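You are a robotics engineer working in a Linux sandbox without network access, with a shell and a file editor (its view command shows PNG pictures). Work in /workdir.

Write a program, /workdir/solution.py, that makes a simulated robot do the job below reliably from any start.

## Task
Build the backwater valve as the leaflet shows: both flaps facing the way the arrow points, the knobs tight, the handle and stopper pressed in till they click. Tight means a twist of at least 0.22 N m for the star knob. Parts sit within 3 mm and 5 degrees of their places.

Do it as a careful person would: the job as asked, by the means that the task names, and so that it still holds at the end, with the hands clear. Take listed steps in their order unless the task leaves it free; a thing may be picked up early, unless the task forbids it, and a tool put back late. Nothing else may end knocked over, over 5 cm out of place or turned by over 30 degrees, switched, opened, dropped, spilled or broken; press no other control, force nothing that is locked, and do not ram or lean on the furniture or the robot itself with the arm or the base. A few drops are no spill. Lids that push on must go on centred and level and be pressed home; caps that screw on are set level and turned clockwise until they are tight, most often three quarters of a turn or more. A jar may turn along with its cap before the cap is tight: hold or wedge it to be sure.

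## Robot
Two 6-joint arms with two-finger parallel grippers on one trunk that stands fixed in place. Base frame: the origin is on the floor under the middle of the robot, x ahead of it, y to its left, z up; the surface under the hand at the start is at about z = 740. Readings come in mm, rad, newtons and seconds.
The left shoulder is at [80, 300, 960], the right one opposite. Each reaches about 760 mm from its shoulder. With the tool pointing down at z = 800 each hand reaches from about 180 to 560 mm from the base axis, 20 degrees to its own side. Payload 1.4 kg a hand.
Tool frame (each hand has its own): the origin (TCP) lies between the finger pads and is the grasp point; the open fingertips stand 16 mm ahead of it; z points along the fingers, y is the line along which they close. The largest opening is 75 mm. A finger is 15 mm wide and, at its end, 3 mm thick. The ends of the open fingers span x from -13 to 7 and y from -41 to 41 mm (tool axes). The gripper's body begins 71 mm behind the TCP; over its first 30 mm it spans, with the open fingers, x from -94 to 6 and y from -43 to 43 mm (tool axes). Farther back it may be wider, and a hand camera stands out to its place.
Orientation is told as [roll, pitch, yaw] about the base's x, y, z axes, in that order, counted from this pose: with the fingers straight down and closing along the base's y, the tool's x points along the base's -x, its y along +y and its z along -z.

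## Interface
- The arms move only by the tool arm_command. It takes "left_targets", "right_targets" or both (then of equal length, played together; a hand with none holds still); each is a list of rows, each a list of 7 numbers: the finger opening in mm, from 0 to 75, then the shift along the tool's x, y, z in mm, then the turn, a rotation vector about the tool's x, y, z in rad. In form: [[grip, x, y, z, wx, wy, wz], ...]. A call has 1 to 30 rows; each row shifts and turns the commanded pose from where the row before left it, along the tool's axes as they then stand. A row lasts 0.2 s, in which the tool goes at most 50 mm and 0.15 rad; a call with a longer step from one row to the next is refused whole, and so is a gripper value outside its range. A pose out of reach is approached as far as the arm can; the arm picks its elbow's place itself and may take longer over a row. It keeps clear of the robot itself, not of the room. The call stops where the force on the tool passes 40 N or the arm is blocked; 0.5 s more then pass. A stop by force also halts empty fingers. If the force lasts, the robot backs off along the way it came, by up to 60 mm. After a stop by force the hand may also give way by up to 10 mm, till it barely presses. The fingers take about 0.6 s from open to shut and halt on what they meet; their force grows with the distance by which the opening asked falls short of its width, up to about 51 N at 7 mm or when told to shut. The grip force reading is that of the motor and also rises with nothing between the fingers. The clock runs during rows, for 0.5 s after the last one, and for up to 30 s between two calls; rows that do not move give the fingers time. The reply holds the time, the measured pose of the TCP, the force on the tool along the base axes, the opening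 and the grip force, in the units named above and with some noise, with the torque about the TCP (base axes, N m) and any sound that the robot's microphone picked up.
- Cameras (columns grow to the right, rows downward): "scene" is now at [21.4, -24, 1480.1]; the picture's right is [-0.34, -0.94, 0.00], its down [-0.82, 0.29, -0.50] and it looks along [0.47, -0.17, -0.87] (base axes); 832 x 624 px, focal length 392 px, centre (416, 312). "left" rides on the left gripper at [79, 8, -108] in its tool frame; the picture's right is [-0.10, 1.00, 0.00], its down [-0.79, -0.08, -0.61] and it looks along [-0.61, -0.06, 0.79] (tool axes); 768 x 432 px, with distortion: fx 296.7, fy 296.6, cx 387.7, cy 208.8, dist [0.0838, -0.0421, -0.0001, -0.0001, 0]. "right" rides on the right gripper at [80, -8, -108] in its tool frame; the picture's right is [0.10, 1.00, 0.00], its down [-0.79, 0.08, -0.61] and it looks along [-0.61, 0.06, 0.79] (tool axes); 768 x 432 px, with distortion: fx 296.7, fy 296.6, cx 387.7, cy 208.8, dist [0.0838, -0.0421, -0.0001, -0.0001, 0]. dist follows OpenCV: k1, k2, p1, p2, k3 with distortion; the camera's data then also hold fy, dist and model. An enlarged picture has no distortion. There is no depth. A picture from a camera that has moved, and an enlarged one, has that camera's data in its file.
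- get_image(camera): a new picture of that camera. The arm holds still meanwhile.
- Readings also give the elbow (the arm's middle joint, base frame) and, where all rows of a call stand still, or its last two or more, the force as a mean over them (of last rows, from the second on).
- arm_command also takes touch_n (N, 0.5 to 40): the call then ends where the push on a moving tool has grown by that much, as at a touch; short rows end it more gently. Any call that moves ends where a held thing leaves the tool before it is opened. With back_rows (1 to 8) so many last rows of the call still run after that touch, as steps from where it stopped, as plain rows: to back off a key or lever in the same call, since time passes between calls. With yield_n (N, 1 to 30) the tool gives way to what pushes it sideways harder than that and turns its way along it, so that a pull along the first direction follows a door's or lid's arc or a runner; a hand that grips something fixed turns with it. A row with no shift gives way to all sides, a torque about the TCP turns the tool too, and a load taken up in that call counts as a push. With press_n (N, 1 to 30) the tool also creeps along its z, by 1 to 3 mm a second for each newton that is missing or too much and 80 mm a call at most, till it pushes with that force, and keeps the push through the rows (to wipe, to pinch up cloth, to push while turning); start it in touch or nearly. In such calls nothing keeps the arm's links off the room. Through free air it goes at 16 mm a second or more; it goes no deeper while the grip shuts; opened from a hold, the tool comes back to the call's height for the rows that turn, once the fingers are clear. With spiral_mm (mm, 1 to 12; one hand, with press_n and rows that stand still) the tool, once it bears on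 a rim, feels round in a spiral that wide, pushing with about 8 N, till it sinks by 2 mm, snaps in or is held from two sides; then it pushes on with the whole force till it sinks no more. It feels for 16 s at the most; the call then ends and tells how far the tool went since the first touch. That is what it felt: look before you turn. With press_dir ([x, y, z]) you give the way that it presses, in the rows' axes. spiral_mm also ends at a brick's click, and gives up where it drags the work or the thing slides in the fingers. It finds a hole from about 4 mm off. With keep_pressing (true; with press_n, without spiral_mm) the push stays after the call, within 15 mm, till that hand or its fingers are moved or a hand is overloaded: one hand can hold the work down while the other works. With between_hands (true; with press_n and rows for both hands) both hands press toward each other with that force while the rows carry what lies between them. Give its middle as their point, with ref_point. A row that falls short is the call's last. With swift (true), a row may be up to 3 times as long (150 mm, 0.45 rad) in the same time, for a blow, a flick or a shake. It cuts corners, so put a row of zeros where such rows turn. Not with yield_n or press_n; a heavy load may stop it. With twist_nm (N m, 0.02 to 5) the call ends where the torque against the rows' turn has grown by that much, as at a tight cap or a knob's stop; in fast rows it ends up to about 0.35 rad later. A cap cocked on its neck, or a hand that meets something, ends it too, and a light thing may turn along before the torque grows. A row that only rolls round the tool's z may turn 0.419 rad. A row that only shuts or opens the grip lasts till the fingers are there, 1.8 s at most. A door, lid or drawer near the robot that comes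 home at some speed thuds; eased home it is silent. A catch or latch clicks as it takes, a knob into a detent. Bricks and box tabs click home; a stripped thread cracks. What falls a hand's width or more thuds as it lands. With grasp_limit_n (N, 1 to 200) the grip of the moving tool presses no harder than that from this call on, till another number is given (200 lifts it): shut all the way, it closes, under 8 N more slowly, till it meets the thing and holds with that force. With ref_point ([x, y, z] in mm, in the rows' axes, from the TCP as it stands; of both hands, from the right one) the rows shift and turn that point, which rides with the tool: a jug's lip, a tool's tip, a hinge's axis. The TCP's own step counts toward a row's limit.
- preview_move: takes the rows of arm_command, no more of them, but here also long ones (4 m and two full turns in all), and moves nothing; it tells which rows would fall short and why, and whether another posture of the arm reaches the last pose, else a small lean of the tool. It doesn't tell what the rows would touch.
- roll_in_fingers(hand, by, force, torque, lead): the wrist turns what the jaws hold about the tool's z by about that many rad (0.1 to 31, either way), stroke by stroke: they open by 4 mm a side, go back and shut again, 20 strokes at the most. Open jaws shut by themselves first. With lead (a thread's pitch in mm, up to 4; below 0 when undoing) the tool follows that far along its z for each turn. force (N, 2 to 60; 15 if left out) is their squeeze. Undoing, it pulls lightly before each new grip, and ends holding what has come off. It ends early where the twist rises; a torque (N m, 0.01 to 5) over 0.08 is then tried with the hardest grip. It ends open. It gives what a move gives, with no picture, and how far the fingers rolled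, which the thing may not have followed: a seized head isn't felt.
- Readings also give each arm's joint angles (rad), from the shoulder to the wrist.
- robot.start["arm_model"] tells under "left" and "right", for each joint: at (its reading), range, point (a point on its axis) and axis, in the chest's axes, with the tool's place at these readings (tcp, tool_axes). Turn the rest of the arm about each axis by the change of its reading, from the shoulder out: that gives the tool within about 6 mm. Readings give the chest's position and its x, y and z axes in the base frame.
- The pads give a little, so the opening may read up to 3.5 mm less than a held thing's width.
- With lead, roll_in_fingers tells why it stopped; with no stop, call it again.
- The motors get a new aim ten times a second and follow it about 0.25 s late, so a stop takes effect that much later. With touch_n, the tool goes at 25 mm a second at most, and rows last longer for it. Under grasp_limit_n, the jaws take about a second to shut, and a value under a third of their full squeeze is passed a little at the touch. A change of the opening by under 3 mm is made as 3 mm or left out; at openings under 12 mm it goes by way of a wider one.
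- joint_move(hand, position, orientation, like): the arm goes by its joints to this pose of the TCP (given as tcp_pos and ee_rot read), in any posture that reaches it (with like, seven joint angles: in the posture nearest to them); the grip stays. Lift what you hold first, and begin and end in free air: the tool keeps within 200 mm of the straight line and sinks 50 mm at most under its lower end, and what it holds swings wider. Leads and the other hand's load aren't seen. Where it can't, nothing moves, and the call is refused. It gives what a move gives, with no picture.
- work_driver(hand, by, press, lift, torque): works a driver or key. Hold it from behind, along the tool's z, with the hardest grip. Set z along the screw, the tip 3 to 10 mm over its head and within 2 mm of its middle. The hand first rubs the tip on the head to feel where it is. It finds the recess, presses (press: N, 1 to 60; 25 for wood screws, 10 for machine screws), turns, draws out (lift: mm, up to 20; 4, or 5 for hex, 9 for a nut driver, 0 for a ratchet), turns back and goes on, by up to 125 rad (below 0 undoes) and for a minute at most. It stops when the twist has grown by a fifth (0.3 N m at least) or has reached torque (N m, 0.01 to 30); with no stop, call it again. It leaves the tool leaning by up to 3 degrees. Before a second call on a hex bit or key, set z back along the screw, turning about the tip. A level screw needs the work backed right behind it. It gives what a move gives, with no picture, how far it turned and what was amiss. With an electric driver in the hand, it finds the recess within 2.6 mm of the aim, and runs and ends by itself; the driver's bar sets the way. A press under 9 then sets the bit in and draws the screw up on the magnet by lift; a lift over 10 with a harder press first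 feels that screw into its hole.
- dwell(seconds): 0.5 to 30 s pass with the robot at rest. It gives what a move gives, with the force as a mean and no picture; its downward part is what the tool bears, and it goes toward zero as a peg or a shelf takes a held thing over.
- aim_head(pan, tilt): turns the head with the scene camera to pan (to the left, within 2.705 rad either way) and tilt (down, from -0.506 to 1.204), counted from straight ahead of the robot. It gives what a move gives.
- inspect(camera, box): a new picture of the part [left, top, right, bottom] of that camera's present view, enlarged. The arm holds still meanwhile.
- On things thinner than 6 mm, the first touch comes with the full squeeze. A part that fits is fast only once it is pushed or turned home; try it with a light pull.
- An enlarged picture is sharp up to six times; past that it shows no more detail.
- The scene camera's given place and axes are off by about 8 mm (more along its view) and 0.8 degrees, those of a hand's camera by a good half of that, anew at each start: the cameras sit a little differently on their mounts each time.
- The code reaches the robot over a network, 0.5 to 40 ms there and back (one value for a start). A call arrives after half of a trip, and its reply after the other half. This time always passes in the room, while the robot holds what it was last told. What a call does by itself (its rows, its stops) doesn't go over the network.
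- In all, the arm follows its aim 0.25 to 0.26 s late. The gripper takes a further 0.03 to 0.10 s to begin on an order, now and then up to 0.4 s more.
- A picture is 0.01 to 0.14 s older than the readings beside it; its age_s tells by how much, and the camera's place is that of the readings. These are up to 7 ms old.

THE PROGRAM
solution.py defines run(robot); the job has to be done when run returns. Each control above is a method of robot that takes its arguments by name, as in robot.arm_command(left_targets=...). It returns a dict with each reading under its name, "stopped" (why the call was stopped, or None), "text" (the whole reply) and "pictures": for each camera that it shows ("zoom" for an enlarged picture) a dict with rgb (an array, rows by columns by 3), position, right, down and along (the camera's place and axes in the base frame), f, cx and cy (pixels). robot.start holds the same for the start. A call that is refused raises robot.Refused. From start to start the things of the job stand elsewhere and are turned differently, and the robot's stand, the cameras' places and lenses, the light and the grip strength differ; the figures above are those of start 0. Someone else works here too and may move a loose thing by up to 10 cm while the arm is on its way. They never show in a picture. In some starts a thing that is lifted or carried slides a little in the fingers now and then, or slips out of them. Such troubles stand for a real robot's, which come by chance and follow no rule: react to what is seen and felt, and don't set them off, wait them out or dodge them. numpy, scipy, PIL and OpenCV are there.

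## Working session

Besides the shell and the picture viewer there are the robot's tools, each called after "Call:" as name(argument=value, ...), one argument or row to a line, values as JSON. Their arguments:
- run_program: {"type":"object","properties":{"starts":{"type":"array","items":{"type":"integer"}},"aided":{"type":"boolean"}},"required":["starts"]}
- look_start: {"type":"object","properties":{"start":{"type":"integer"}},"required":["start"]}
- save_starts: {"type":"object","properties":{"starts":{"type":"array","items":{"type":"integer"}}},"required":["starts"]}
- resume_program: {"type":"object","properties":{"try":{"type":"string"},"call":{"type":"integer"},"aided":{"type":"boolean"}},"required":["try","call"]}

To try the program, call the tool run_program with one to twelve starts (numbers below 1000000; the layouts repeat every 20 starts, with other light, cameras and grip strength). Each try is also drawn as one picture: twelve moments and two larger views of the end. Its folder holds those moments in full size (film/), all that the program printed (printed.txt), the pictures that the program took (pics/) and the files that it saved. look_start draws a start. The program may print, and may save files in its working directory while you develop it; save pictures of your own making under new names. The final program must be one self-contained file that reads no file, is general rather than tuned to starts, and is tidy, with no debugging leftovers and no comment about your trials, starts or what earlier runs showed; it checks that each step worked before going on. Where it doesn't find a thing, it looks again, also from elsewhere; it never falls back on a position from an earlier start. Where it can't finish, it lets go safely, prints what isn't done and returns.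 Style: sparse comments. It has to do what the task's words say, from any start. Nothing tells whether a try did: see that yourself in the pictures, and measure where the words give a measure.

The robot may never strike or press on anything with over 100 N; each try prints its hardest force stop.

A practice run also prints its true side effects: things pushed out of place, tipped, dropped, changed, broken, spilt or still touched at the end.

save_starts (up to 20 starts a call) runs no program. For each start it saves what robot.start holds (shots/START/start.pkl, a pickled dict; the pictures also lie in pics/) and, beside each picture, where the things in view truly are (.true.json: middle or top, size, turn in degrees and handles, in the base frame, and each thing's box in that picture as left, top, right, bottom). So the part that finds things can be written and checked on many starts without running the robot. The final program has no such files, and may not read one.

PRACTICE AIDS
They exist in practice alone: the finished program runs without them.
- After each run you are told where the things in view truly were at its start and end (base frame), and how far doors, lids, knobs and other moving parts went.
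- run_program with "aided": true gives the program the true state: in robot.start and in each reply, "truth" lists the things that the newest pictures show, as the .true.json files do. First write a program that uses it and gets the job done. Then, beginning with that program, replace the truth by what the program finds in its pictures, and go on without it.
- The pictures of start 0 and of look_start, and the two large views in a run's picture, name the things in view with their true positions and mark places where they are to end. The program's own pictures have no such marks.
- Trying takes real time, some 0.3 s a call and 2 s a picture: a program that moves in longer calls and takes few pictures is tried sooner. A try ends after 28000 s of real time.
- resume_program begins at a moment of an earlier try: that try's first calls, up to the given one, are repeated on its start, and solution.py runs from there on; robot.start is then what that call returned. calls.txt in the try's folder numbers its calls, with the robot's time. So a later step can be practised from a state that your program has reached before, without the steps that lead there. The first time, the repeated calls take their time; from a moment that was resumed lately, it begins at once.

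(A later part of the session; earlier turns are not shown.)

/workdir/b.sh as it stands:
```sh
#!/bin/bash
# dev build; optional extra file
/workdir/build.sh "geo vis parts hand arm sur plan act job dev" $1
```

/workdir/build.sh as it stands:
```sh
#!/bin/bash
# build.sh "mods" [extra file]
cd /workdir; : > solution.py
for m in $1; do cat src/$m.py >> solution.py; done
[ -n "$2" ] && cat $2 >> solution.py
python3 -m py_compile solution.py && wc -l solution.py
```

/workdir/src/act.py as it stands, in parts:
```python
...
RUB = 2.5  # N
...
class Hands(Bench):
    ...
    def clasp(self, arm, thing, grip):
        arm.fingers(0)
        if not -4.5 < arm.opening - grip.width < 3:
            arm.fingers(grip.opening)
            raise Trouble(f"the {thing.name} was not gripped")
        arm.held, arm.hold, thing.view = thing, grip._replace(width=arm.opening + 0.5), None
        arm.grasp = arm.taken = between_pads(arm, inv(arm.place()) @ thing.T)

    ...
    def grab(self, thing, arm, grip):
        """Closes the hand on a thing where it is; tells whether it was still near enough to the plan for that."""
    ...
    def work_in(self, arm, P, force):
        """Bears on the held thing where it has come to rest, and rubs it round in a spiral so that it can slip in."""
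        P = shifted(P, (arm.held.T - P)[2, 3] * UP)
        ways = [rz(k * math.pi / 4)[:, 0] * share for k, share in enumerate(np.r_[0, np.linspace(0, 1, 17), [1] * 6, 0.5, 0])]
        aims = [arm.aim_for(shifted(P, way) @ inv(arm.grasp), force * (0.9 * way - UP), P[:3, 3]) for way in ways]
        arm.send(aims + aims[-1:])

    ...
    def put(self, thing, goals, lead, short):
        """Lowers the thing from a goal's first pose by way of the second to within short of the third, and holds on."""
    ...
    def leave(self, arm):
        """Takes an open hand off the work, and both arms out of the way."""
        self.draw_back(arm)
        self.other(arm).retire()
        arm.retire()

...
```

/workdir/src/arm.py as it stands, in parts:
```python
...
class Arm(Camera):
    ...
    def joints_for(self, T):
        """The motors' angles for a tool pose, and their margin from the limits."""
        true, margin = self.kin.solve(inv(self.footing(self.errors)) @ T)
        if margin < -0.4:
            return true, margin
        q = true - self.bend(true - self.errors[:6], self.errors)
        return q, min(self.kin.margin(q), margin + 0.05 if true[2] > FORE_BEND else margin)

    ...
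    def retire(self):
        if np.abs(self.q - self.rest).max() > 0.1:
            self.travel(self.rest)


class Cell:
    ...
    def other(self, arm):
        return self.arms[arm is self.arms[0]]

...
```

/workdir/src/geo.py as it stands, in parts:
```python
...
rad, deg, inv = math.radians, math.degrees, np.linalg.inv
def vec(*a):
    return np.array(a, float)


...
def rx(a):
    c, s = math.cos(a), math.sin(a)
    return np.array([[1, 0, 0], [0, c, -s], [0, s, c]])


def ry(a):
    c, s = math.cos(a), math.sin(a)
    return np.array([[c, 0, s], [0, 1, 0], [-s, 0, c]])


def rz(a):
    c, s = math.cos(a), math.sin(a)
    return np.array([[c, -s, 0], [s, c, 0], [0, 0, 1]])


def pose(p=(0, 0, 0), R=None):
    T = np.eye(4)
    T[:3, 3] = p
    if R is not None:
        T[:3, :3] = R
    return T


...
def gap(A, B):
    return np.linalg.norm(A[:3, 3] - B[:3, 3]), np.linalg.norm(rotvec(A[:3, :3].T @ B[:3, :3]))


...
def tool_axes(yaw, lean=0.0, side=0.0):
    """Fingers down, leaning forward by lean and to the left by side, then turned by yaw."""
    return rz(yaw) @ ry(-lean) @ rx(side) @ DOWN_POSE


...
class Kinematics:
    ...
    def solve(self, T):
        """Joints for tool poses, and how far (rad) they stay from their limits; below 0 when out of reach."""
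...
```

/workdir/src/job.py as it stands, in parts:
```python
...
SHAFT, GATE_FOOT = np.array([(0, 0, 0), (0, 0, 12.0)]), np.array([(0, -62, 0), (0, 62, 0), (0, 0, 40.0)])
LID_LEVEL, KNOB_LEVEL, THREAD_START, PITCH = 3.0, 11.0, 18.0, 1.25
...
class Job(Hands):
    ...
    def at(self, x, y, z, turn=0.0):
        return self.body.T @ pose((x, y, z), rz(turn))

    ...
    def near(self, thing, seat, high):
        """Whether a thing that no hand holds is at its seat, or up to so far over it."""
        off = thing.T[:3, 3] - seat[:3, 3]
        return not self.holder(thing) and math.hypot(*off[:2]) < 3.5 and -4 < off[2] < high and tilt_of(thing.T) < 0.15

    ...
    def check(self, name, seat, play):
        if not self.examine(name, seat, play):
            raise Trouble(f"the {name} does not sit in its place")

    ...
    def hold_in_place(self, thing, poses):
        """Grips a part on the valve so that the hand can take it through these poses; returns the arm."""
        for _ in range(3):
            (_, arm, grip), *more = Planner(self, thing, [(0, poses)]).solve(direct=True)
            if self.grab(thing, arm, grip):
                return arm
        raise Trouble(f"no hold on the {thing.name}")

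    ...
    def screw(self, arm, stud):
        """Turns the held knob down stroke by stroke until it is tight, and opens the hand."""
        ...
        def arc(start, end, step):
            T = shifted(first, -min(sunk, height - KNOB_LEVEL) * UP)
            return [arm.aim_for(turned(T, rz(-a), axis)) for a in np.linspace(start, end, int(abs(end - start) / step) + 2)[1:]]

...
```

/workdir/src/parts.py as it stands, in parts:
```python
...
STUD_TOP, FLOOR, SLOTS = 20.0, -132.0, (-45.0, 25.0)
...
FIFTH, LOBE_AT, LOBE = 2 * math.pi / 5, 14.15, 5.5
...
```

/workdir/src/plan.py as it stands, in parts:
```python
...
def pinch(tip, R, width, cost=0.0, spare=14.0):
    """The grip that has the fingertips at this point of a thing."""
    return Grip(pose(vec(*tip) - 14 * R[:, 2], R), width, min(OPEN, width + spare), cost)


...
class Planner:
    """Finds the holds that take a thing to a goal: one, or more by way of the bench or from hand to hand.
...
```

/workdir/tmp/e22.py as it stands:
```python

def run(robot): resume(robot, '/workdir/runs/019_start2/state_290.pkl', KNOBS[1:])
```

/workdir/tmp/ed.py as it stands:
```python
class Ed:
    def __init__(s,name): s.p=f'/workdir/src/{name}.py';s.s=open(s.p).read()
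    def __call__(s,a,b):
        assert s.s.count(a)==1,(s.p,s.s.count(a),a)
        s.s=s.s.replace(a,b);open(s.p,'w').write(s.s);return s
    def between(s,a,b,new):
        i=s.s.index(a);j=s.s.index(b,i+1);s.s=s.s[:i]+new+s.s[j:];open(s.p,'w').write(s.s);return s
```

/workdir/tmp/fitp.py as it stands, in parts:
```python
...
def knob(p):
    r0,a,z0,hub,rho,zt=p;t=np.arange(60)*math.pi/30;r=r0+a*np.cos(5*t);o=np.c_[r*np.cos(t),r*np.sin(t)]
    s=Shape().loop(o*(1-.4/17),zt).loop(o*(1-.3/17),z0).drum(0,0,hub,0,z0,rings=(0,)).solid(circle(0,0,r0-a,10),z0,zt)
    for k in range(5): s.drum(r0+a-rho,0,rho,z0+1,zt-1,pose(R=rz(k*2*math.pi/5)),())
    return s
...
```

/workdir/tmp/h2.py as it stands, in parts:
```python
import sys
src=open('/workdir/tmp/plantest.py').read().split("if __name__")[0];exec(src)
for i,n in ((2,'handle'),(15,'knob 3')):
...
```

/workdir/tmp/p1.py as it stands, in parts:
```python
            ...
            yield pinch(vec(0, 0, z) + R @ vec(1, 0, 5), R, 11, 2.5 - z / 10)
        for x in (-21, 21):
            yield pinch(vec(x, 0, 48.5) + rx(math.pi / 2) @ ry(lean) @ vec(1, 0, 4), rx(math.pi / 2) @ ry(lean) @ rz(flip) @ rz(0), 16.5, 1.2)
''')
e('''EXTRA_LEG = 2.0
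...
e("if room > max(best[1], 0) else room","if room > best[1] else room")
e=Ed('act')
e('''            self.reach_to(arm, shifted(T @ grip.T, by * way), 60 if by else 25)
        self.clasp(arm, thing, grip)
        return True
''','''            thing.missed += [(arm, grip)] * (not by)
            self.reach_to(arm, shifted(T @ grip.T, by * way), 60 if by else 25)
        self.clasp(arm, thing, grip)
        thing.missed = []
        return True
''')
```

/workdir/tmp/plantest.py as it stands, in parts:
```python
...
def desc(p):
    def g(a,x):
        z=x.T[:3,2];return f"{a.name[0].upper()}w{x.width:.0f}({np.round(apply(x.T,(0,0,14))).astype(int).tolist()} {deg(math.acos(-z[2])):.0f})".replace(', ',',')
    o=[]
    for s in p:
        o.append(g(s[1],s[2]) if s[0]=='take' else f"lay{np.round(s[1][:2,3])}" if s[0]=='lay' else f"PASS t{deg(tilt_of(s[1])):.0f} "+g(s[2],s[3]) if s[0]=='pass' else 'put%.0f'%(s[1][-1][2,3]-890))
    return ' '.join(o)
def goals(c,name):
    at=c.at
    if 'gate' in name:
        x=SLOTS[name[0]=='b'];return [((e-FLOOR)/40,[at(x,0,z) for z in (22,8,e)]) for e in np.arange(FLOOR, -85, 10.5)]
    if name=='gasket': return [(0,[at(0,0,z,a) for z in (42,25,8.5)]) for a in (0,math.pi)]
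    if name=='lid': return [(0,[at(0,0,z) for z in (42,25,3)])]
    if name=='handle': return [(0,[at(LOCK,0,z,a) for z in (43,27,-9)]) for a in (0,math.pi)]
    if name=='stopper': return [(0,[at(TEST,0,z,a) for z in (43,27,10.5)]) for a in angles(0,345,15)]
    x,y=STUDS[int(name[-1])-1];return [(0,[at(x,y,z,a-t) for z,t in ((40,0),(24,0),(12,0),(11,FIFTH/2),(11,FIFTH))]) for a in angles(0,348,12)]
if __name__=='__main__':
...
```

```bash
cd /workdir && python3 - <<'EOF'
s=open('tmp/p1.py').read()
s=s.replace("""        for x in (-21, 21):
            yield pinch(vec(x, 0, 48.5) + rx(math.pi / 2) @ ry(lean) @ vec(1, 0, 4), rx(math.pi / 2) @ ry(lean) @ rz(flip) @ rz(0), 16.5, 1.2)
""","""        R = rx(math.pi / 2) @ tool_axes(flip, lean)
        for x in (-21, 21):
            yield pinch(vec(x, 0, 48.5) + R @ vec(1, 0, 4), R, 16.5, 1.2)
""")
s=s[:s.index("e=Ed('act')")]+'''
e=Ed('act')
e("""        planned = thing.T
        self.other(arm).retire()
""","""        planned = thing.T
        thing.missed.append((arm, grip))
        self.other(arm).retire()
""")
e("""            if gap(planned @ grip.T, T @ grip.T)[0] > 12 or arm.joints_for(T @ grip.T)[1] < 0:
                return False
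""","""            moved = gap(planned @ grip.T, T @ grip.T)[0] > 12
            if moved or arm.joints_for(T @ grip.T)[1] < 0:
                thing.missed *= not moved
                return False
""")
e("""        self.clasp(arm, thing, grip)
        return True
""","""        self.clasp(arm, thing, grip)
        thing.missed.clear()
        return True
""")
e=Ed('job')
e(\'\'\'    def hold_in_place(self, thing, poses):
        """Grips a part on the valve so that the hand can take it through these poses; returns the arm."""
        for _ in range(3):
            (_, arm, grip), *more = Planner(self, thing, [(0, poses)]).solve(direct=True)
            if self.grab(thing, arm, grip):
                return arm
\'\'\',\'\'\'    def hold_in_place(self, thing, goals):
        """Grips a part on the valve so that the hand can take it through a goal's poses; returns the arm and those."""
        for _ in range(3):
            (_, arm, grip), (_, poses) = Planner(self, thing, goals).solve(direct=True)
            if self.grab(thing, arm, grip):
                return arm, poses
\'\'\')
e("def screw(self, arm, stud):","def screw(self, arm, stud, stroke):")
e("""        for _ in range(60):
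            aims = arc(done, FIFTH, 0.05 if firm else 0.14)
""","""        for _ in range(round(20 * math.pi / stroke)):
            aims = arc(done, stroke, 0.05 if firm else 0.14)
""")
e("back = [] if stop else arc(FIFTH, done, 0.14)","back = [] if stop else arc(stroke, done, 0.14)")
e.between("        if self.near(knob, seat, 9):\\n","        self.leave(arm)\\n        self.check(name, pose(seat",\'\'\'        if self.near(knob, seat, 9):
            arm, poses = self.hold_in_place(knob, [(cost, strokes(knob.T, stroke)) for cost, stroke in STROKES])
        else:
            goals = [(cost, [self.at(*stud, z, a) for z in (40, STUD_TOP + 4, THREAD_START)] + strokes(self.at(*stud, KNOB_LEVEL, a), stroke))
                     for a in angles(0, 348, 12) for cost, stroke in STROKES]
            arm, poses = self.put(knob, goals, SHAFT, 6)
            self.work_in(arm, poses[2], RUB)
        self.screw(arm, stud, gap(poses[-3], poses[-1])[1])
\'\'\')
e("            arm = self.hold_in_place(thing, [thing.T, right])","            arm, _ = self.hold_in_place(thing, [(0, [thing.T, right])])")
e("""PUSHES = (4, 10, 16, 22, 28, 34, 42)
""","""STROKES = ((0.0, FIFTH), (0.7, FIFTH / 2))
PUSHES = (4, 10, 16, 22, 28, 34, 42)


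def strokes(P, turn):
    return [P @ pose(R=rz(-a)) for a in (0, turn / 2, turn)]
""")
e=Ed('dev')
e("job.clicked = set(job.clicked);","job.clicked = set(job.clicked); [setattr(t, 'missed', []) for t in job.things.values()];")
'''
exec(s)
s=open('/workdir/tmp/plantest.py').read()
s=s.replace("return [(0,[at(x,y,z,a-t) for z,t in ((40,0),(24,0),(12,0),(11,FIFTH/2),(11,FIFTH))]) for a in angles(0,348,12)]","return [(co,[at(x,y,z,a) for z in (40,24,18)]+strokes(at(x,y,11,a),st)) for a in angles(0,348,12) for co,st in STROKES]")
s=s.replace("else 'put%.0f'%(s[1][-1][2,3]-890))","else 'put%.0f'%(s[1][-1][2,3]-890)+(' s%.0f'%deg(gap(s[1][-1],s[1][-3])[1]) if len(s[1])>4 else ''))")
open('/workdir/tmp/plantest.py','w').write(s)
EOF
./b.sh tmp/e22.py; (timeout 560 python3 tmp/plantest.py 0,2,4,13,1,3,5,6,8 "knob 1,knob 3,handle" > tmp/pt_a.txt 2>&1 &  timeout 560 python3 tmp/plantest.py 14,15,9,10,11,12,16,17,18,19 "knob 1,knob 3,handle" > tmp/pt_b.txt 2>&1; wait); cat tmp/pt_a.txt tmp/pt_b.txt | cut -c1-170
```

```text
2540 solution.py
-- 0
  knob 1     0.6 2.6s Rw38([-1,0,12] 52) put11 s72
  knob 3     0.3 1.7s Rw37([0,2,12] 52) put11 s72
  handle     0.7 0.4s Rw56([0,-2,46] 68) put-9
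-- 2
  knob 1     0.6 0.2s Lw37([-2,0,12] 52) put11 s72
  knob 3     0.1 0.2s Lw37([-2,2,10] 23) put11 s72
  handle     4.3 2.8s Rw11([0,-5,7] 52) lay[ 379. -618.] Rw56([0,-3,47] 75) put-9
-- 4
  knob 1     0.1 0.2s Lw37([-2,-1,10] 23) put11 s72
  knob 3     0.0 0.3s Lw37([4,0,8] 0) put11 s72
  handle     3.7 4.7s Lw11([0,-5,15] 82) lay[-52. 556.] Lw56([0,-3,47] 75) put-9
-- 13
  knob 1     0.1 1.1s Lw37([-3,2,8] 0) put11 s72
  knob 3     0.2 2.3s Lw37([-2,0,12] 38) put11 s72
  handle     3.9 1.4s Lw11([0,-3,19] 150) lay[-22. 639.] Lw56([0,-3,47] 75) put-9
-- 1
  knob 1     1.0 0.3s Lw37([0,-2,12] 52) put11 s36
  knob 3     0.1 0.2s Lw37([-2,0,11] 30) put11 s72
  handle     0.0 0.0s Rw56([0,3,42] 38) put-9
-- 3
  knob 1     0.2 0.2s Lw37([0,2,12] 52) put11 s72
  knob 3     0.1 0.2s Lw37([-2,-2,10] 23) put11 s72
  handle     1.3 0.3s Rw56([0,0,48] 82) put-9
-- 5
  knob 1     0.6 0.2s Lw37([0,-2,12] 52) put11 s72
  knob 3     0.1 0.2s Lw37([0,-3,10] 23) put11 s72
  handle     3.4 3.5s Rw56([0,-3,48] 105) lay[ 362. -466.] Rw56([0,-3,47] 75) put-9
-- 6
  knob 1     1.2 0.8s Rw37([1,-1,12] 52) put11 s36
  knob 3     0.1 0.2s Rw37([-2,0,11] 30) put11 s72
  handle     3.6 2.0s Rw56([0,0,48] 120) lay[ 416. -577.] Rw56([0,-3,47] 75) put-9
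-- 8
  knob 1     0.6 0.2s Lw37([1,1,12] 52) put11 s72
  knob 3     0.1 0.2s Lw37([-2,2,10] 23) put11 s72
  handle     3.4 8.2s Rw56([0,-3,48] 105) lay[ 536. -361.] Rw56([0,-3,48] 90) put-9
-- 14
  knob 1     0.7 2.0s Lw38([1,1,12] 38) put11 s72
  knob 3     0.0 0.3s Lw37([1,-4,8] 0) put11 s72
  handle     0.9 0.4s Rw56([0,-3,47] 75) put-9
-- 15
  knob 1     0.1 0.3s Rw37([3,0,10] 15) put11 s72
  knob 3     13.8 11.3s Rw37([-4,3,10] 15) put11 s72
  handle     3.3 3.0s Rw56([0,-3,48] 98) lay[  34. -678.] Rw56([0,-2,46] 60) put-9
-- 9
  knob 1     1.0 0.2s Lw37([0,-2,12] 52) put11 s36
  knob 3     0.1 0.2s Lw37([0,-2,11] 30) put11 s72
  handle     3.3 3.4s Rw56([0,-3,48] 98) lay[ 362. -516.] Rw56([0,-3,47] 75) put-9
-- 10
  knob 1     0.6 0.2s Lw37([-1,1,12] 52) put11 s72
  knob 3     0.1 0.2s Rw37([-2,0,12] 38) put11 s72
  handle     0.7 0.1s Rw56([0,-3,47] 75) put-9
-- 11
  knob 1     0.2 0.3s Lw37([1,1,12] 52) put11 s72
  knob 3     0.1 0.2s Lw37([-2,-2,10] 23) put11 s72
  handle     3.3 4.7s Rw56([0,-3,50] 98) lay[ 356. -566.] Rw56([0,-3,47] 75) put-9
-- 12
  knob 1     1.0 0.2s Lw37([1,1,12] 52) put11 s36
  knob 3     0.1 0.2s Lw37([0,-2,11] 30) put11 s72
  handle     3.6 2.3s Rw56([0,0,49] 75) lay[ 403. -108.] Rw56([0,-3,47] 75) put-9
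-- 16
  knob 1     0.2 0.2s Lw37([-2,0,12] 52) put11 s72
  knob 3     0.1 0.2s Lw37([-2,-2,10] 23) put11 s72
  handle     3.7 3.7s Rw11([0,-5,17] 120) lay[ 400. -414.] Rw56([0,-3,47] 75) put-9
-- 17
  knob 1     0.6 0.2s Lw37([0,-2,12] 52) put11 s72
  knob 3     0.1 0.2s Lw37([-2,2,10] 23) put11 s72
  handle     2.1 0.1s Rw56([0,0,48] 82) put-9
-- 18
  knob 1     3.1 2.8s Rw37([1,-4,9] 8) lay[ 387. -212.] Lw37([1,-1,12] 52) put11 s36
  knob 3     0.1 0.2s Rw37([-2,0,12] 38) put11 s72
  handle     3.4 5.4s Lw56([0,-2,51] 112) lay[480. 407.] Lw56([0,-3,48] 90) put-9
-- 19
  knob 1     0.2 0.2s Lw37([1,-1,12] 52) put11 s72
  knob 3     0.1 0.2s Lw37([0,-3,10] 23) put11 s72
  handle     3.9 3.4s Rw56([0,0,49] 60) lay[427.  60.] Lw56([0,-3,47] 75) put-9
```

Call:
resume_program(
  try="019_start2",
  call=290,
  aided=true,
)

```text
start 2: the program ran to its end; ended at 1031 s after 225 calls; force stops 0; side effects: none; picture: runs/024_start2/film.png
truly, at the start (base frame, mm): steel flap gate middle [567.0, 204.0, 815.0], turned -178.0 degrees; black flap gate middle [637.0, 206.0, 815.0], turned -178.0 degrees; lid gasket middle [404.0, 229.0, 757.0], turned -90.0 degrees; backwater valve lid middle [600.0, -415.0, 758.0], turned 85.0 degrees; star knob middle [350.0, 65.0, 753.0], turned 76.0 degrees; star knob middle [357.0, -31.0, 753.0], turned 53.0 degrees; star knob middle [398.0, -177.0, 753.0], turned 10.0 degrees; star knob middle [416.0, 48.0, 753.0], turned -129.0 degrees; locking handle middle [481.0, -221.0, 752.0], turned -95.0 degrees; test stopper middle [434.0, -75.0, 756.0], turned -91.0 degrees; lever block middle [415.0, -290.0, 757.0], turned -90.0 degrees; gasket rest middle [404.0, 229.0, 748.0], turned -90.0 degrees; gate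 rack middle [607.0, 205.0, 762.0], turned 2.0 degrees
truly, at the end (base frame, mm): lid gasket middle [571.0, -40.0, 891.0], turned -90.0 degrees; backwater valve lid middle [571.0, -40.0, 911.0], turned -90.0 degrees; star knob middle [350.0, 65.0, 753.0], turned 76.0 degrees; star knob middle [357.0, -31.0, 753.0], turned 53.0 degrees; star knob middle [398.0, -177.0, 753.0], turned 10.0 degrees; star knob middle [647.0, 56.0, 914.0], turned -83.0 degrees; locking handle middle [571.0, -98.0, 912.0], turned 89.0 degrees; test stopper middle [571.0, 24.0, 917.0], turned -78.0 degrees
built
```

```bash
cd /workdir; grep -n "PLAN\|STEP\|TROUBLE\|STOPPED\|TEXT\|CHECKP\|gauge ->" runs/024_start2/log.txt | cut -c1-230 | cut -d: -f2-
```

```text
 290     0s === STEP knob 1
 291     0s   PLAN knob 1 0.6 cpu 0.1: (take left w37([-2,0,12] 52)) put <-97.0,77.0,18.0 y-24 t0>
 301   543s   PLAN knob 1 0.4 cpu 0.0: put <-97.0,77.0,18.0 y-24 t0>
 305   560s   `gauge -> None <-93.1,76.5,41.4 y-21 t0> lead [[-93.1, 76.5, 41.4], [-93.1, 76.5, 53.4]] true [646.0, 52.0, 944.0] y-111.0 t1 
 310   564s     `gauge -> None <-96.6,77.8,24.5 y-26 t1> lead [[-96.6, 77.8, 24.5], [-96.6, 77.6, 36.5]] true [647.0, 56.0, 926.0] y-114.0 t1 
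 314   566s     `gauge -> None <-98.7,78.1,24.8 y-23 t1> lead [[-98.7, 78.1, 24.8], [-98.8, 78.2, 36.8]] true [648.0, 57.0, 927.0] y-112.0 t2 
 320   571s     `gauge -> None <-97.0,77.3,20.8 y-25 t1> lead [[-97.0, 77.3, 20.8], [-97.1, 77.3, 32.8]] true [647.0, 56.0, 923.0] y-114.0 t1 
 325   574s   `gauge -> None <-97.3,77.3,18.4 y-25 t0> lead [[-97.3, 77.3, 18.4], [-97.3, 77.4, 30.4]] true [646.0, 56.0, 921.0] y-113.0 t0 
 388   787s      STOPPED stopped in row 8 (left hand): the torque grew by the amount asked; the commanded pose is now the measured one
 390   791s      STOPPED stopped in row 4 (left hand): the torque grew by the amount asked; the commanded pose is now the measured one
 395   806s === CHECKPOINT knob 1 done real 266s cpu 10s pics 15
 395   806s === STEP handle
 396   806s   PLAN handle 4.2 cpu 2.9: (take right w11([0,-5,7] 52)) (lay <582.8,-195.3,-133.7 y-118 t98>) (take right w56([0,-3,48] 90)) put <58.0,0.3,-5.9 y180 t0>
 405   824s   PLAN handle 4.2 cpu 2.3: (lay <347.2,-167.3,-133.7 y58 t98>) (take right w56([0,-3,48] 90)) put <58.0,0.3,-5.9 y180 t0>
 409   837s          STOPPED stopped in row 5 (right hand): the force on the tool changed by as much as was asked; the commanded pose now lies on the row's line, as far along as the tool got
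 412   840s   PLAN handle 0.5 cpu 0.1: (take right w56([0,-3,48] 90)) put <58.0,0.3,-5.9 y180 t0>
 423   859s   PLAN handle 0.5 cpu 0.0: put <58.0,0.3,-5.9 y180 t0>
 430   885s   `gauge -> None <56.7,-2.4,41.5 y180 t5> lead [[56.7, -2.4, 41.5], [56.6, -1.3, 53.5]] true [570.0, -97.0, 960.0] y90.0 t2 
 434   888s     `gauge -> None <58.8,1.9,26.0 y180 t3> lead [[58.8, 1.9, 26.0], [58.7, 1.4, 38.0]] true [571.0, -100.0, 945.0] y90.0 t3 
 437   890s     `gauge -> None <57.3,0.5,26.4 y-180 t1> lead [[57.3, 0.5, 26.4], [57.2, 0.4, 38.4]] true [571.0, -98.0, 945.0] y90.0 t1 
 440   891s     `gauge -> None <59.1,0.6,28.2 y180 t1> lead [[59.1, 0.6, 28.2], [59.0, 0.6, 40.2]] true [571.0, -99.0, 947.0] y90.0 t1 
 447   898s   `gauge -> None <59.0,-0.7,-4.7 y179 t1> lead [[59.0, -0.7, -4.7], [59.1, -0.4, 7.3]] true [570.0, -98.0, 915.0] y90.0 t1 
 459   924s      TEXT heard: snap
 471   959s === CHECKPOINT handle done real 411s cpu 27s pics 38
 471   959s === STEP stopper
 472   959s   PLAN stopper 0.0 cpu 0.3: (take left w26([0,0,23] 45)) put <-64.0,0.6,13.5 y-0 t0>
 484   977s   PLAN stopper 0.0 cpu 0.0: put <-64.0,0.6,13.5 y-0 t0>
 488   991s   `gauge -> None <-63.5,-2.0,44.6 y-0 t1> lead [[-63.5, -2.0, 44.6], [-63.5, -1.8, 56.6]] true [569.0, 24.0, 950.0] y-77.0 t1 
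 494   995s     `gauge -> None <-64.8,0.8,25.7 y0 t1> lead [[-64.8, 0.8, 25.7], [-64.9, 0.7, 37.7]] true [571.0, 25.0, 931.0] y-77.0 t1 
 500  1000s   `gauge -> None <-64.3,0.3,15.3 y-1 t2> lead [[-64.3, 0.3, 15.3], [-64.1, 0.5, 27.3]] true [571.0, 24.0, 921.0] y-77.0 t0 
 511  1021s      TEXT heard: snap
 515  1030s === CHECKPOINT stopper done real 487s cpu 34s pics 50
```

View /workdir/runs/024_start2/film.png

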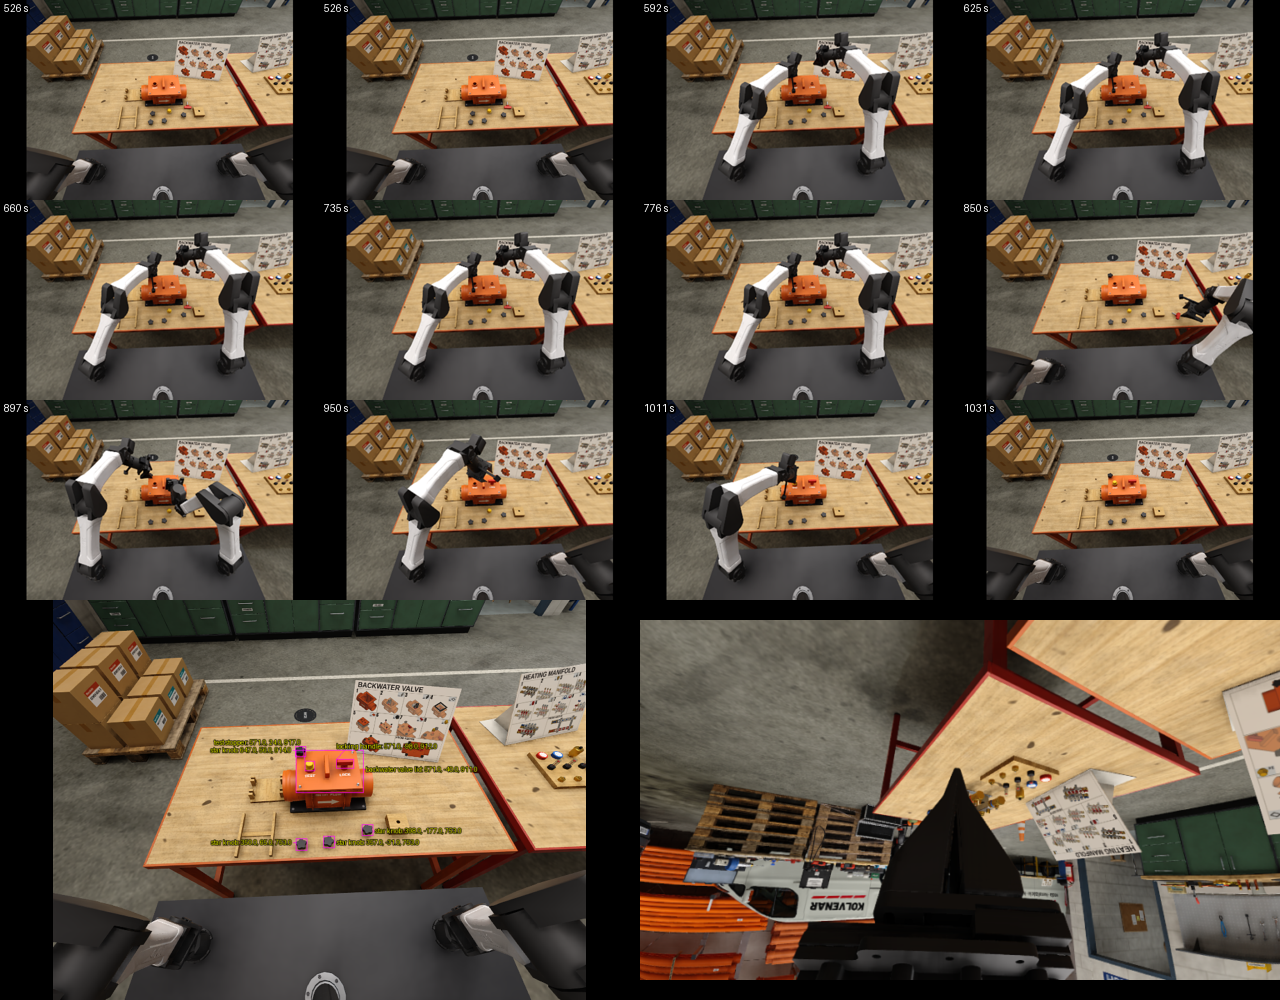

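```bash
cd /workdir && ./b.sh
```

```text
2538 solution.py
```

Call:
run_program(
  starts=[0,1,4,13,15,3,6,9,12,14,18,8],
  aided=true,
)

```text
start 0: the program did not end by itself; ended at 27 s after 19 calls; force stops 0; side effects: none; picture: runs/025_start0/film.png
truly, at the start (base frame, mm): steel flap gate middle [507.0, 26.0, 815.0], turned 149.0 degrees; black flap gate middle [567.0, -10.0, 815.0], turned 149.0 degrees; lid gasket middle [316.0, -26.0, 757.0], turned -89.0 degrees; backwater valve lid middle [491.0, -680.0, 758.0], turned -89.0 degrees; star knob middle [324.0, -227.0, 753.0], turned 170.0 degrees; star knob middle [346.0, -496.0, 753.0], turned -99.0 degrees; star knob middle [633.0, -273.0, 753.0], turned 78.0 degrees; star knob middle [340.0, -401.0, 753.0], turned -122.0 degrees; locking handle middle [270.0, -476.0, 752.0], turned -80.0 degrees; gasket rest middle [316.0, -26.0, 748.0], turned -89.0 degrees; lever block middle [315.0, -590.0, 757.0], turned -90.0 degrees; gate rack middle [541.0, 6.0, 762.0], turned -31.0 degrees
truly, at the end (base frame, mm): steel flap gate middle [507.0, 26.0, 815.0], turned 149.0 degrees; black flap gate middle [567.0, -10.0, 815.0], turned 149.0 degrees; lid gasket middle [316.0, -26.0, 757.0], turned -89.0 degrees; backwater valve lid middle [491.0, -680.0, 758.0], turned -89.0 degrees; star knob middle [324.0, -227.0, 753.0], turned 170.0 degrees; star knob middle [346.0, -496.0, 753.0], turned -99.0 degrees; star knob middle [633.0, -273.0, 753.0], turned 78.0 degrees; star knob middle [340.0, -401.0, 753.0], turned -122.0 degrees; locking handle middle [270.0, -476.0, 752.0], turned -80.0 degrees; test stopper middle [345.0, -720.0, 756.0], turned -109.0 degrees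; lever block middle [315.0, -590.0, 757.0], turned -90.0 degrees

start 1: the program did not end by itself; ended at 29 s after 19 calls; force stops 0; side effects: none; picture: runs/025_start1/film.png
truly, at the start (base frame, mm): steel flap gate middle [682.0, 186.0, 815.0], turned 166.0 degrees; black flap gate middle [749.0, 169.0, 815.0], turned 166.0 degrees; lid gasket middle [492.0, 208.0, 757.0], turned -87.0 degrees; backwater valve lid middle [588.0, -475.0, 758.0], turned -177.0 degrees; star knob middle [379.0, -66.0, 753.0], turned -54.0 degrees; star knob middle [345.0, -141.0, 753.0], turned 150.0 degrees; star knob middle [410.0, -425.0, 753.0], turned -139.0 degrees; star knob middle [440.0, -189.0, 753.0], turned 155.0 degrees; locking handle middle [450.0, -280.0, 769.0], turned -72.0 degrees; test stopper middle [406.0, -558.0, 756.0], turned 105.0 degrees; gasket rest middle [492.0, 208.0, 748.0], turned -87.0 degrees; lever block middle [415.0, -340.0, 757.0], turned -90.0 degrees; gate rack middle [720.0, 176.0, 762.0], turned -14.0 degrees
truly, at the end (base frame, mm): steel flap gate middle [682.0, 186.0, 815.0], turned 166.0 degrees; black flap gate middle [749.0, 169.0, 815.0], turned 166.0 degrees; lid gasket middle [492.0, 208.0, 757.0], turned -87.0 degrees; backwater valve lid middle [588.0, -475.0, 758.0], turned -177.0 degrees; star knob middle [379.0, -66.0, 753.0], turned -54.0 degrees; star knob middle [345.0, -141.0, 753.0], turned 150.0 degrees; star knob middle [410.0, -425.0, 753.0], turned -139.0 degrees; star knob middle [440.0, -189.0, 753.0], turned 155.0 degrees; locking handle middle [450.0, -280.0, 769.0], turned -72.0 degrees; test stopper middle [406.0, -558.0, 756.0], turned 105.0 degrees

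start 4: the program ran to its end; ended at 2111 s after 826 calls; force stops 0; side effects: none; picture: runs/025_start4/film.png
truly, at the start (base frame, mm): steel flap gate middle [273.0, 640.0, 815.0], turned -157.0 degrees; black flap gate middle [338.0, 668.0, 815.0], turned -157.0 degrees; lid gasket middle [155.0, 467.0, 757.0], turned -27.0 degrees; backwater valve lid middle [672.0, 136.0, 758.0], turned 129.0 degrees; star knob middle [441.0, 176.0, 753.0], turned 56.0 degrees; star knob middle [344.0, 135.0, 753.0], turned -94.0 degrees; star knob middle [264.0, 307.0, 753.0], turned 86.0 degrees; locking handle middle [459.0, 26.0, 752.0], turned -146.0 degrees; test stopper middle [621.0, -30.0, 756.0], turned 175.0 degrees; lever block middle [499.0, 88.0, 757.0], turned -45.0 degrees; backwater valve leaflet middle [845.0, 381.0, 873.0], turned -56.0 degrees; gasket rest middle [155.0, 467.0, 748.0], turned -27.0 degrees
truly, at the end (base frame, mm): lid gasket middle [431.0, 376.0, 891.0], turned -45.0 degrees; backwater valve lid middle [432.0, 376.0, 911.0], turned -45.0 degrees; star knob middle [417.0, 496.0, 914.0], turned -102.0 degrees; star knob middle [556.0, 361.0, 914.0], turned 33.0 degrees; star knob middle [446.0, 253.0, 914.0], turned 76.0 degrees; star knob middle [307.0, 389.0, 914.0], turned -178.0 degrees; locking handle middle [473.0, 335.0, 912.0], turned 135.0 degrees; test stopper middle [386.0, 421.0, 917.0], turned -132.0 degrees; gasket rest middle [155.0, 467.0, 748.0], turned -27.0 degrees; gate rack middle [311.0, 656.0, 762.0], turned 23.0 degrees
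the left hand met something; trying again
The valve is built.
calls 826 pics 186 real 2466

start 13: the program did not end by itself; ended at 37 s after 24 calls; force stops 0; side effects: none; picture: runs/025_start13/film.png
truly, at the start (base frame, mm): steel flap gate middle [223.0, 718.0, 815.0], turned -123.0 degrees; black flap gate middle [261.0, 777.0, 815.0], turned -123.0 degrees; lid gasket middle [61.0, 534.0, 757.0], turned -39.0 degrees; backwater valve lid middle [593.0, 235.0, 758.0], turned -46.0 degrees; star knob middle [319.0, 292.0, 753.0], turned 9.0 degrees; star knob middle [351.0, 638.0, 753.0], turned -161.0 degrees; star knob middle [334.0, 152.0, 753.0], turned -44.0 degrees; locking handle middle [675.0, 64.0, 752.0], turned 42.0 degrees; test stopper middle [474.0, 64.0, 756.0], turned -63.0 degrees; lever block middle [428.0, 159.0, 757.0], turned -45.0 degrees; backwater valve leaflet middle [760.0, 456.0, 873.0], turned -62.0 degrees
truly, at the end (base frame, mm): steel flap gate middle [223.0, 718.0, 815.0], turned -123.0 degrees; black flap gate middle [261.0, 777.0, 815.0], turned -123.0 degrees; lid gasket middle [61.0, 534.0, 757.0], turned -39.0 degrees; backwater valve lid middle [593.0, 235.0, 758.0], turned -46.0 degrees; star knob middle [228.0, 392.0, 753.0], turned -59.0 degrees; star knob middle [319.0, 292.0, 753.0], turned 9.0 degrees; star knob middle [334.0, 152.0, 753.0], turned -44.0 degrees; locking handle middle [675.0, 64.0, 752.0], turned 42.0 degrees; test stopper middle [474.0, 64.0, 756.0], turned -63.0 degrees; lever block middle [428.0, 159.0, 757.0], turned -45.0 degrees; backwater valve leaflet middle [760.0, 456.0, 873.0], turned -62.0 degrees

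start 15: the program ran to its end; ended at 2084 s after 806 calls; force stops 0; side effects: none; picture: runs/025_start15/film.png
truly, at the start (base frame, mm): steel flap gate middle [653.0, -296.0, 815.0], turned 144.0 degrees; black flap gate middle [709.0, -337.0, 815.0], turned 144.0 degrees; lid gasket middle [506.0, -167.0, 757.0], turned -166.0 degrees; backwater valve lid middle [133.0, -705.0, 758.0], turned -140.0 degrees; star knob middle [291.0, -312.0, 753.0], turned 1.0 degrees; star knob middle [233.0, -264.0, 753.0], turned 58.0 degrees; star knob middle [203.0, -335.0, 753.0], turned 76.0 degrees; locking handle middle [352.0, -625.0, 752.0], turned 61.0 degrees; test stopper middle [-28.0, -609.0, 756.0], turned -125.0 degrees; lever block middle [88.0, -499.0, 757.0], turned -135.0 degrees; backwater valve leaflet middle [381.0, -843.0, 873.0], turned -143.0 degrees
truly, at the end (base frame, mm): steel flap gate middle [404.0, -401.0, 823.0], turned -135.0 degrees; black flap gate middle [354.0, -451.0, 823.0], turned -135.0 degrees; lid gasket middle [375.0, -430.0, 891.0], turned -135.0 degrees; backwater valve lid middle [375.0, -431.0, 911.0], turned -135.0 degrees; star knob middle [497.0, -418.0, 914.0], turned -123.0 degrees; star knob middle [361.0, -553.0, 914.0], turned 94.0 degrees; star knob middle [251.0, -444.0, 914.0], turned 114.0 degrees; star knob middle [388.0, -309.0, 914.0], turned -125.0 degrees; locking handle middle [334.0, -472.0, 912.0], turned 45.0 degrees; test stopper middle [421.0, -386.0, 917.0], turned -21.0 degrees
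the stopper was not gripped; trying again
The valve is built.
calls 806 pics 184 real 2433

start 3: the program did not end by itself; ended at 31 s after 21 calls; force stops 0; side effects: none; picture: runs/025_start3/film.png
truly, at the start (base frame, mm): steel flap gate middle [721.0, 319.0, 815.0], turned 150.0 degrees; black flap gate middle [782.0, 285.0, 815.0], turned 150.0 degrees; lid gasket middle [436.0, 358.0, 757.0], turned -99.0 degrees; backwater valve lid middle [599.0, -301.0, 758.0], turned -96.0 degrees; star knob middle [411.0, -15.0, 753.0], turned 117.0 degrees; star knob middle [408.0, 188.0, 753.0], turned -29.0 degrees; star knob middle [342.0, -120.0, 753.0], turned -77.0 degrees; star knob middle [374.0, 76.0, 753.0], turned -25.0 degrees; locking handle middle [365.0, -343.0, 752.0], turned 123.0 degrees; test stopper middle [448.0, -371.0, 756.0], turned -13.0 degrees; lever block middle [415.0, -240.0, 757.0], turned -90.0 degrees; gasket rest middle [436.0, 358.0, 748.0], turned -99.0 degrees; gate rack middle [756.0, 300.0, 762.0], turned -30.0 degrees
truly, at the end (base frame, mm): steel flap gate middle [721.0, 319.0, 815.0], turned 150.0 degrees; black flap gate middle [782.0, 285.0, 815.0], turned 150.0 degrees; lid gasket middle [436.0, 358.0, 757.0], turned -99.0 degrees; backwater valve lid middle [599.0, -301.0, 758.0], turned -96.0 degrees; star knob middle [411.0, -15.0, 753.0], turned 117.0 degrees; star knob middle [408.0, 188.0, 753.0], turned -29.0 degrees; star knob middle [342.0, -120.0, 753.0], turned -77.0 degrees; star knob middle [374.0, 76.0, 753.0], turned -25.0 degrees; locking handle middle [365.0, -343.0, 752.0], turned 123.0 degrees; test stopper middle [448.0, -371.0, 756.0], turned -13.0 degrees

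start 6: the program ran to its end; ended at 2274 s after 904 calls; force stops 0; side effects: none; picture: runs/025_start6/film.png
truly, at the start (base frame, mm): steel flap gate middle [625.0, 199.0, 815.0], turned 165.0 degrees; black flap gate middle [693.0, 181.0, 815.0], turned 165.0 degrees; lid gasket middle [433.0, 191.0, 757.0], turned -87.0 degrees; backwater valve lid middle [585.0, -431.0, 758.0], turned 2.0 degrees; star knob middle [396.0, -115.0, 753.0], turned -107.0 degrees; star knob middle [419.0, -208.0, 753.0], turned -44.0 degrees; star knob middle [399.0, -34.0, 753.0], turned -7.0 degrees; star knob middle [332.0, -424.0, 753.0], turned 144.0 degrees; locking handle middle [400.0, -288.0, 752.0], turned 109.0 degrees; test stopper middle [433.0, -516.0, 756.0], turned 75.0 degrees; lever block middle [415.0, -390.0, 757.0], turned -90.0 degrees; gasket rest middle [433.0, 191.0, 748.0], turned -87.0 degrees; gate rack middle [664.0, 188.0, 762.0], turned -15.0 degrees
truly, at the end (base frame, mm): steel flap gate middle [570.0, -98.0, 823.0], turned -90.0 degrees; black flap gate middle [570.0, -168.0, 823.0], turned -90.0 degrees; lid gasket middle [569.0, -140.0, 891.0], turned -90.0 degrees; backwater valve lid middle [571.0, -141.0, 911.0], turned -90.0 degrees; star knob middle [494.0, -44.0, 914.0], turned -33.0 degrees; star knob middle [648.0, -42.0, 914.0], turned 38.0 degrees; star knob middle [646.0, -237.0, 914.0], turned -160.0 degrees; star knob middle [493.0, -238.0, 914.0], turned -80.0 degrees; locking handle middle [571.0, -199.0, 912.0], turned 91.0 degrees; test stopper middle [571.0, -77.0, 917.0], turned -160.0 degrees; lever block middle [414.0, -390.0, 757.0], turned -90.0 degrees
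the lid does not sit in its place; trying again
the knob 2 is not where it was; trying again
the knob 2 has not caught the thread; trying again
The valve is built.
calls 904 pics 193 real 2605

start 9: the program ran to its end; ended at 252 s after 139 calls; force stops 0; side effects: none; picture: runs/025_start9/film.png
truly, at the start (base frame, mm): steel flap gate middle [658.0, 230.0, 815.0], turned 149.0 degrees; black flap gate middle [718.0, 194.0, 815.0], turned 149.0 degrees; lid gasket middle [479.0, 280.0, 757.0], turned -81.0 degrees; backwater valve lid middle [596.0, -416.0, 758.0], turned 0.0 degrees; star knob middle [425.0, -271.0, 753.0], turned 100.0 degrees; star knob middle [342.0, -71.0, 753.0], turned -168.0 degrees; star knob middle [373.0, -190.0, 753.0], turned -160.0 degrees; star knob middle [474.0, 88.0, 753.0], turned 137.0 degrees; locking handle middle [382.0, -424.0, 752.0], turned 174.0 degrees; test stopper middle [436.0, -96.0, 756.0], turned 176.0 degrees; lever block middle [415.0, -340.0, 757.0], turned -90.0 degrees; gasket rest middle [479.0, 280.0, 748.0], turned -81.0 degrees; gate rack middle [692.0, 209.0, 762.0], turned -31.0 degrees
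truly, at the end (base frame, mm): steel flap gate middle [658.0, 230.0, 815.0], turned 149.0 degrees; black flap gate middle [718.0, 194.0, 815.0], turned 149.0 degrees; lid gasket middle [479.0, 280.0, 757.0], turned -81.0 degrees; backwater valve lid middle [596.0, -416.0, 758.0], turned 0.0 degrees; star knob middle [425.0, -271.0, 753.0], turned 100.0 degrees; star knob middle [342.0, -71.0, 753.0], turned -168.0 degrees; star knob middle [373.0, -190.0, 753.0], turned -160.0 degrees; star knob middle [474.0, 88.0, 753.0], turned 137.0 degrees; locking handle middle [382.0, -424.0, 752.0], turned 174.0 degrees; test stopper middle [436.0, -96.0, 756.0], turned 176.0 degrees
not found: black gate; trying again
Stopped: the valve body was not found. Not done: steel gate, black gate, gasket, lid, knob 1, knob 2, knob 3, knob 4, handle, stopper.
calls 139 pics 81 real 475

start 12: the program did not end by itself; ended at 35 s after 24 calls; force stops 0; side effects: none; picture: runs/025_start12/film.png
truly, at the start (base frame, mm): steel flap gate middle [669.0, 121.0, 815.0], turned -147.0 degrees; black flap gate middle [728.0, 159.0, 815.0], turned -147.0 degrees; lid gasket middle [504.0, 255.0, 757.0], turned -87.0 degrees; backwater valve lid middle [506.0, -514.0, 758.0], turned 82.0 degrees; star knob middle [404.0, 40.0, 753.0], turned 163.0 degrees; star knob middle [407.0, -51.0, 753.0], turned 5.0 degrees; star knob middle [384.0, -143.0, 753.0], turned -179.0 degrees; star knob middle [325.0, 13.0, 753.0], turned -177.0 degrees; locking handle middle [416.0, -216.0, 752.0], turned -81.0 degrees; test stopper middle [361.0, -451.0, 756.0], turned 81.0 degrees; lever block middle [415.0, -340.0, 757.0], turned -90.0 degrees; gasket rest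 middle [504.0, 255.0, 748.0], turned -87.0 degrees; gate rack middle [703.0, 143.0, 762.0], turned 33.0 degrees; backwater valve leaflet middle [838.0, -405.0, 873.0], turned -111.0 degrees
truly, at the end (base frame, mm): steel flap gate middle [669.0, 121.0, 815.0], turned -147.0 degrees; black flap gate middle [728.0, 159.0, 815.0], turned -147.0 degrees; lid gasket middle [504.0, 255.0, 757.0], turned -87.0 degrees; backwater valve lid middle [506.0, -514.0, 758.0], turned 82.0 degrees; star knob middle [404.0, 40.0, 753.0], turned 163.0 degrees; star knob middle [407.0, -51.0, 753.0], turned 5.0 degrees; star knob middle [384.0, -143.0, 753.0], turned -179.0 degrees; star knob middle [325.0, 13.0, 753.0], turned -177.0 degrees; locking handle middle [416.0, -216.0, 752.0], turned -81.0 degrees; test stopper middle [361.0, -451.0, 756.0], turned 81.0 degrees

start 14: the program ran to its end; ended at 1518 s after 661 calls; force stops 0; side effects: none; picture: runs/025_start14/film.png
truly, at the start (base frame, mm): steel flap gate middle [500.0, 593.0, 815.0], turned -167.0 degrees; black flap gate middle [569.0, 609.0, 815.0], turned -167.0 degrees; lid gasket middle [340.0, 597.0, 757.0], turned -92.0 degrees; backwater valve lid middle [484.0, -93.0, 758.0], turned -93.0 degrees; star knob middle [268.0, 375.0, 753.0], turned 85.0 degrees; star knob middle [332.0, 159.0, 753.0], turned -63.0 degrees; star knob middle [657.0, 266.0, 753.0], turned 53.0 degrees; star knob middle [289.0, 83.0, 753.0], turned 168.0 degrees; locking handle middle [298.0, -141.0, 752.0], turned -152.0 degrees; test stopper middle [230.0, -48.0, 756.0], turned 69.0 degrees; gasket rest middle [340.0, 597.0, 748.0], turned -92.0 degrees; lever block middle [315.0,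 10.0, 757.0], turned -90.0 degrees; gate rack middle [539.0, 602.0, 762.0], turned 13.0 degrees; backwater valve leaflet middle [770.0, -83.0, 873.0], turned -108.0 degrees
truly, at the end (base frame, mm): backwater valve lid middle [469.0, 259.0, 911.0], turned -90.0 degrees; star knob middle [268.0, 375.0, 753.0], turned 85.0 degrees; star knob middle [332.0, 159.0, 753.0], turned -63.0 degrees; star knob middle [549.0, 352.0, 920.0], turned -170.0 degrees; star knob middle [289.0, 83.0, 753.0], turned 168.0 degrees; locking handle middle [298.0, -141.0, 752.0], turned -152.0 degrees; test stopper middle [230.0, -48.0, 756.0], turned 69.0 degrees; gasket rest middle [340.0, 597.0, 748.0], turned -92.0 degrees
the lid is not where it was; trying again
the knob 1 slipped out of the fingers; trying again
the knob 1 was not found; trying again
the knob 1 was not found; trying again
the knob 1 was not found; trying again
the knob 1 was not found; trying again
Stopped: the knob 1 was not found. Not done: knob 1, knob 2, knob 3, knob 4, handle, stopper.
calls 661 pics 262 real 1859

start 18: the program ran to its end; ended at 672 s after 319 calls; force stops 0; side effects: none; picture: runs/025_start18/film.png
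truly, at the start (base frame, mm): steel flap gate middle [676.0, 229.0, 815.0], turned 167.0 degrees; black flap gate middle [744.0, 213.0, 815.0], turned 167.0 degrees; lid gasket middle [481.0, 235.0, 757.0], turned -72.0 degrees; backwater valve lid middle [561.0, -489.0, 758.0], turned 0.0 degrees; star knob middle [448.0, -192.0, 753.0], turned -115.0 degrees; star knob middle [520.0, -305.0, 753.0], turned -174.0 degrees; star knob middle [370.0, -437.0, 753.0], turned -135.0 degrees; locking handle middle [370.0, -65.0, 752.0], turned 121.0 degrees; test stopper middle [400.0, -510.0, 756.0], turned -165.0 degrees; lever block middle [415.0, -340.0, 757.0], turned -90.0 degrees; gasket rest middle [481.0, 235.0, 748.0], turned -72.0 degrees; gate rack middle [715.0, 220.0, 762.0], turned -13.0 degrees
truly, at the end (base frame, mm): steel flap gate middle [570.0, -48.0, 823.0], turned -90.0 degrees; black flap gate middle [571.0, -118.0, 823.0], turned -90.0 degrees; lid gasket middle [569.0, -89.0, 891.0], turned -90.0 degrees; backwater valve lid middle [571.0, -91.0, 911.0], turned -90.0 degrees; star knob middle [448.0, -192.0, 753.0], turned -115.0 degrees; star knob middle [725.0, -71.0, 753.0], turned -120.0 degrees; star knob middle [520.0, -305.0, 753.0], turned -174.0 degrees; star knob middle [370.0, -437.0, 753.0], turned -135.0 degrees; locking handle middle [370.0, -65.0, 752.0], turned 121.0 degrees; test stopper middle [400.0, -510.0, 756.0], turned -165.0 degrees
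the gasket slipped out of the fingers; trying again
no way found to bring the knob 1 to its place; trying again
no way found to bring the knob 1 to its place; trying again
no way found to bring the knob 1 to its place; trying again
no way found to bring the knob 1 to its place; trying again
no way found to bring the knob 1 to its place; trying again
Stopped: no way found to bring the knob 1 to its place. Not done: knob 1, knob 2, knob 3, knob 4, handle, stopper.
calls 319 pics 114 real 971

start 8: the program did not end by itself; ended at 126 s after 63 calls; force stops 0; side effects: none; picture: runs/025_start8/film.png
truly, at the start (base frame, mm): steel flap gate middle [643.0, 226.0, 815.0], turned -176.0 degrees; black flap gate middle [713.0, 231.0, 815.0], turned -176.0 degrees; lid gasket middle [411.0, 234.0, 757.0], turned -87.0 degrees; backwater valve lid middle [577.0, -368.0, 758.0], turned -83.0 degrees; star knob middle [550.0, 185.0, 753.0], turned -64.0 degrees; star knob middle [381.0, -381.0, 753.0], turned -15.0 degrees; star knob middle [379.0, -2.0, 753.0], turned 59.0 degrees; locking handle middle [359.0, -112.0, 752.0], turned 144.0 degrees; test stopper middle [455.0, -180.0, 756.0], turned 74.0 degrees; lever block middle [415.0, -290.0, 757.0], turned -90.0 degrees; gasket rest middle [411.0, 234.0, 748.0], turned -87.0 degrees; gate rack middle [683.0, 229.0, 762.0], turned 4.0 degrees
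truly, at the end (base frame, mm): steel flap gate middle [643.0, 226.0, 815.0], turned -176.0 degrees; black flap gate middle [713.0, 231.0, 815.0], turned -176.0 degrees; lid gasket middle [411.0, 234.0, 757.0], turned -87.0 degrees; backwater valve lid middle [577.0, -368.0, 758.0], turned -83.0 degrees; star knob middle [550.0, 185.0, 753.0], turned -64.0 degrees; star knob middle [743.0, -62.0, 753.0], turned 178.0 degrees; star knob middle [381.0, -381.0, 753.0], turned -15.0 degrees; star knob middle [379.0, -2.0, 753.0], turned 59.0 degrees; locking handle middle [359.0, -112.0, 752.0], turned 144.0 degrees; test stopper middle [455.0, -180.0, 756.0], turned 74.0 degrees
```

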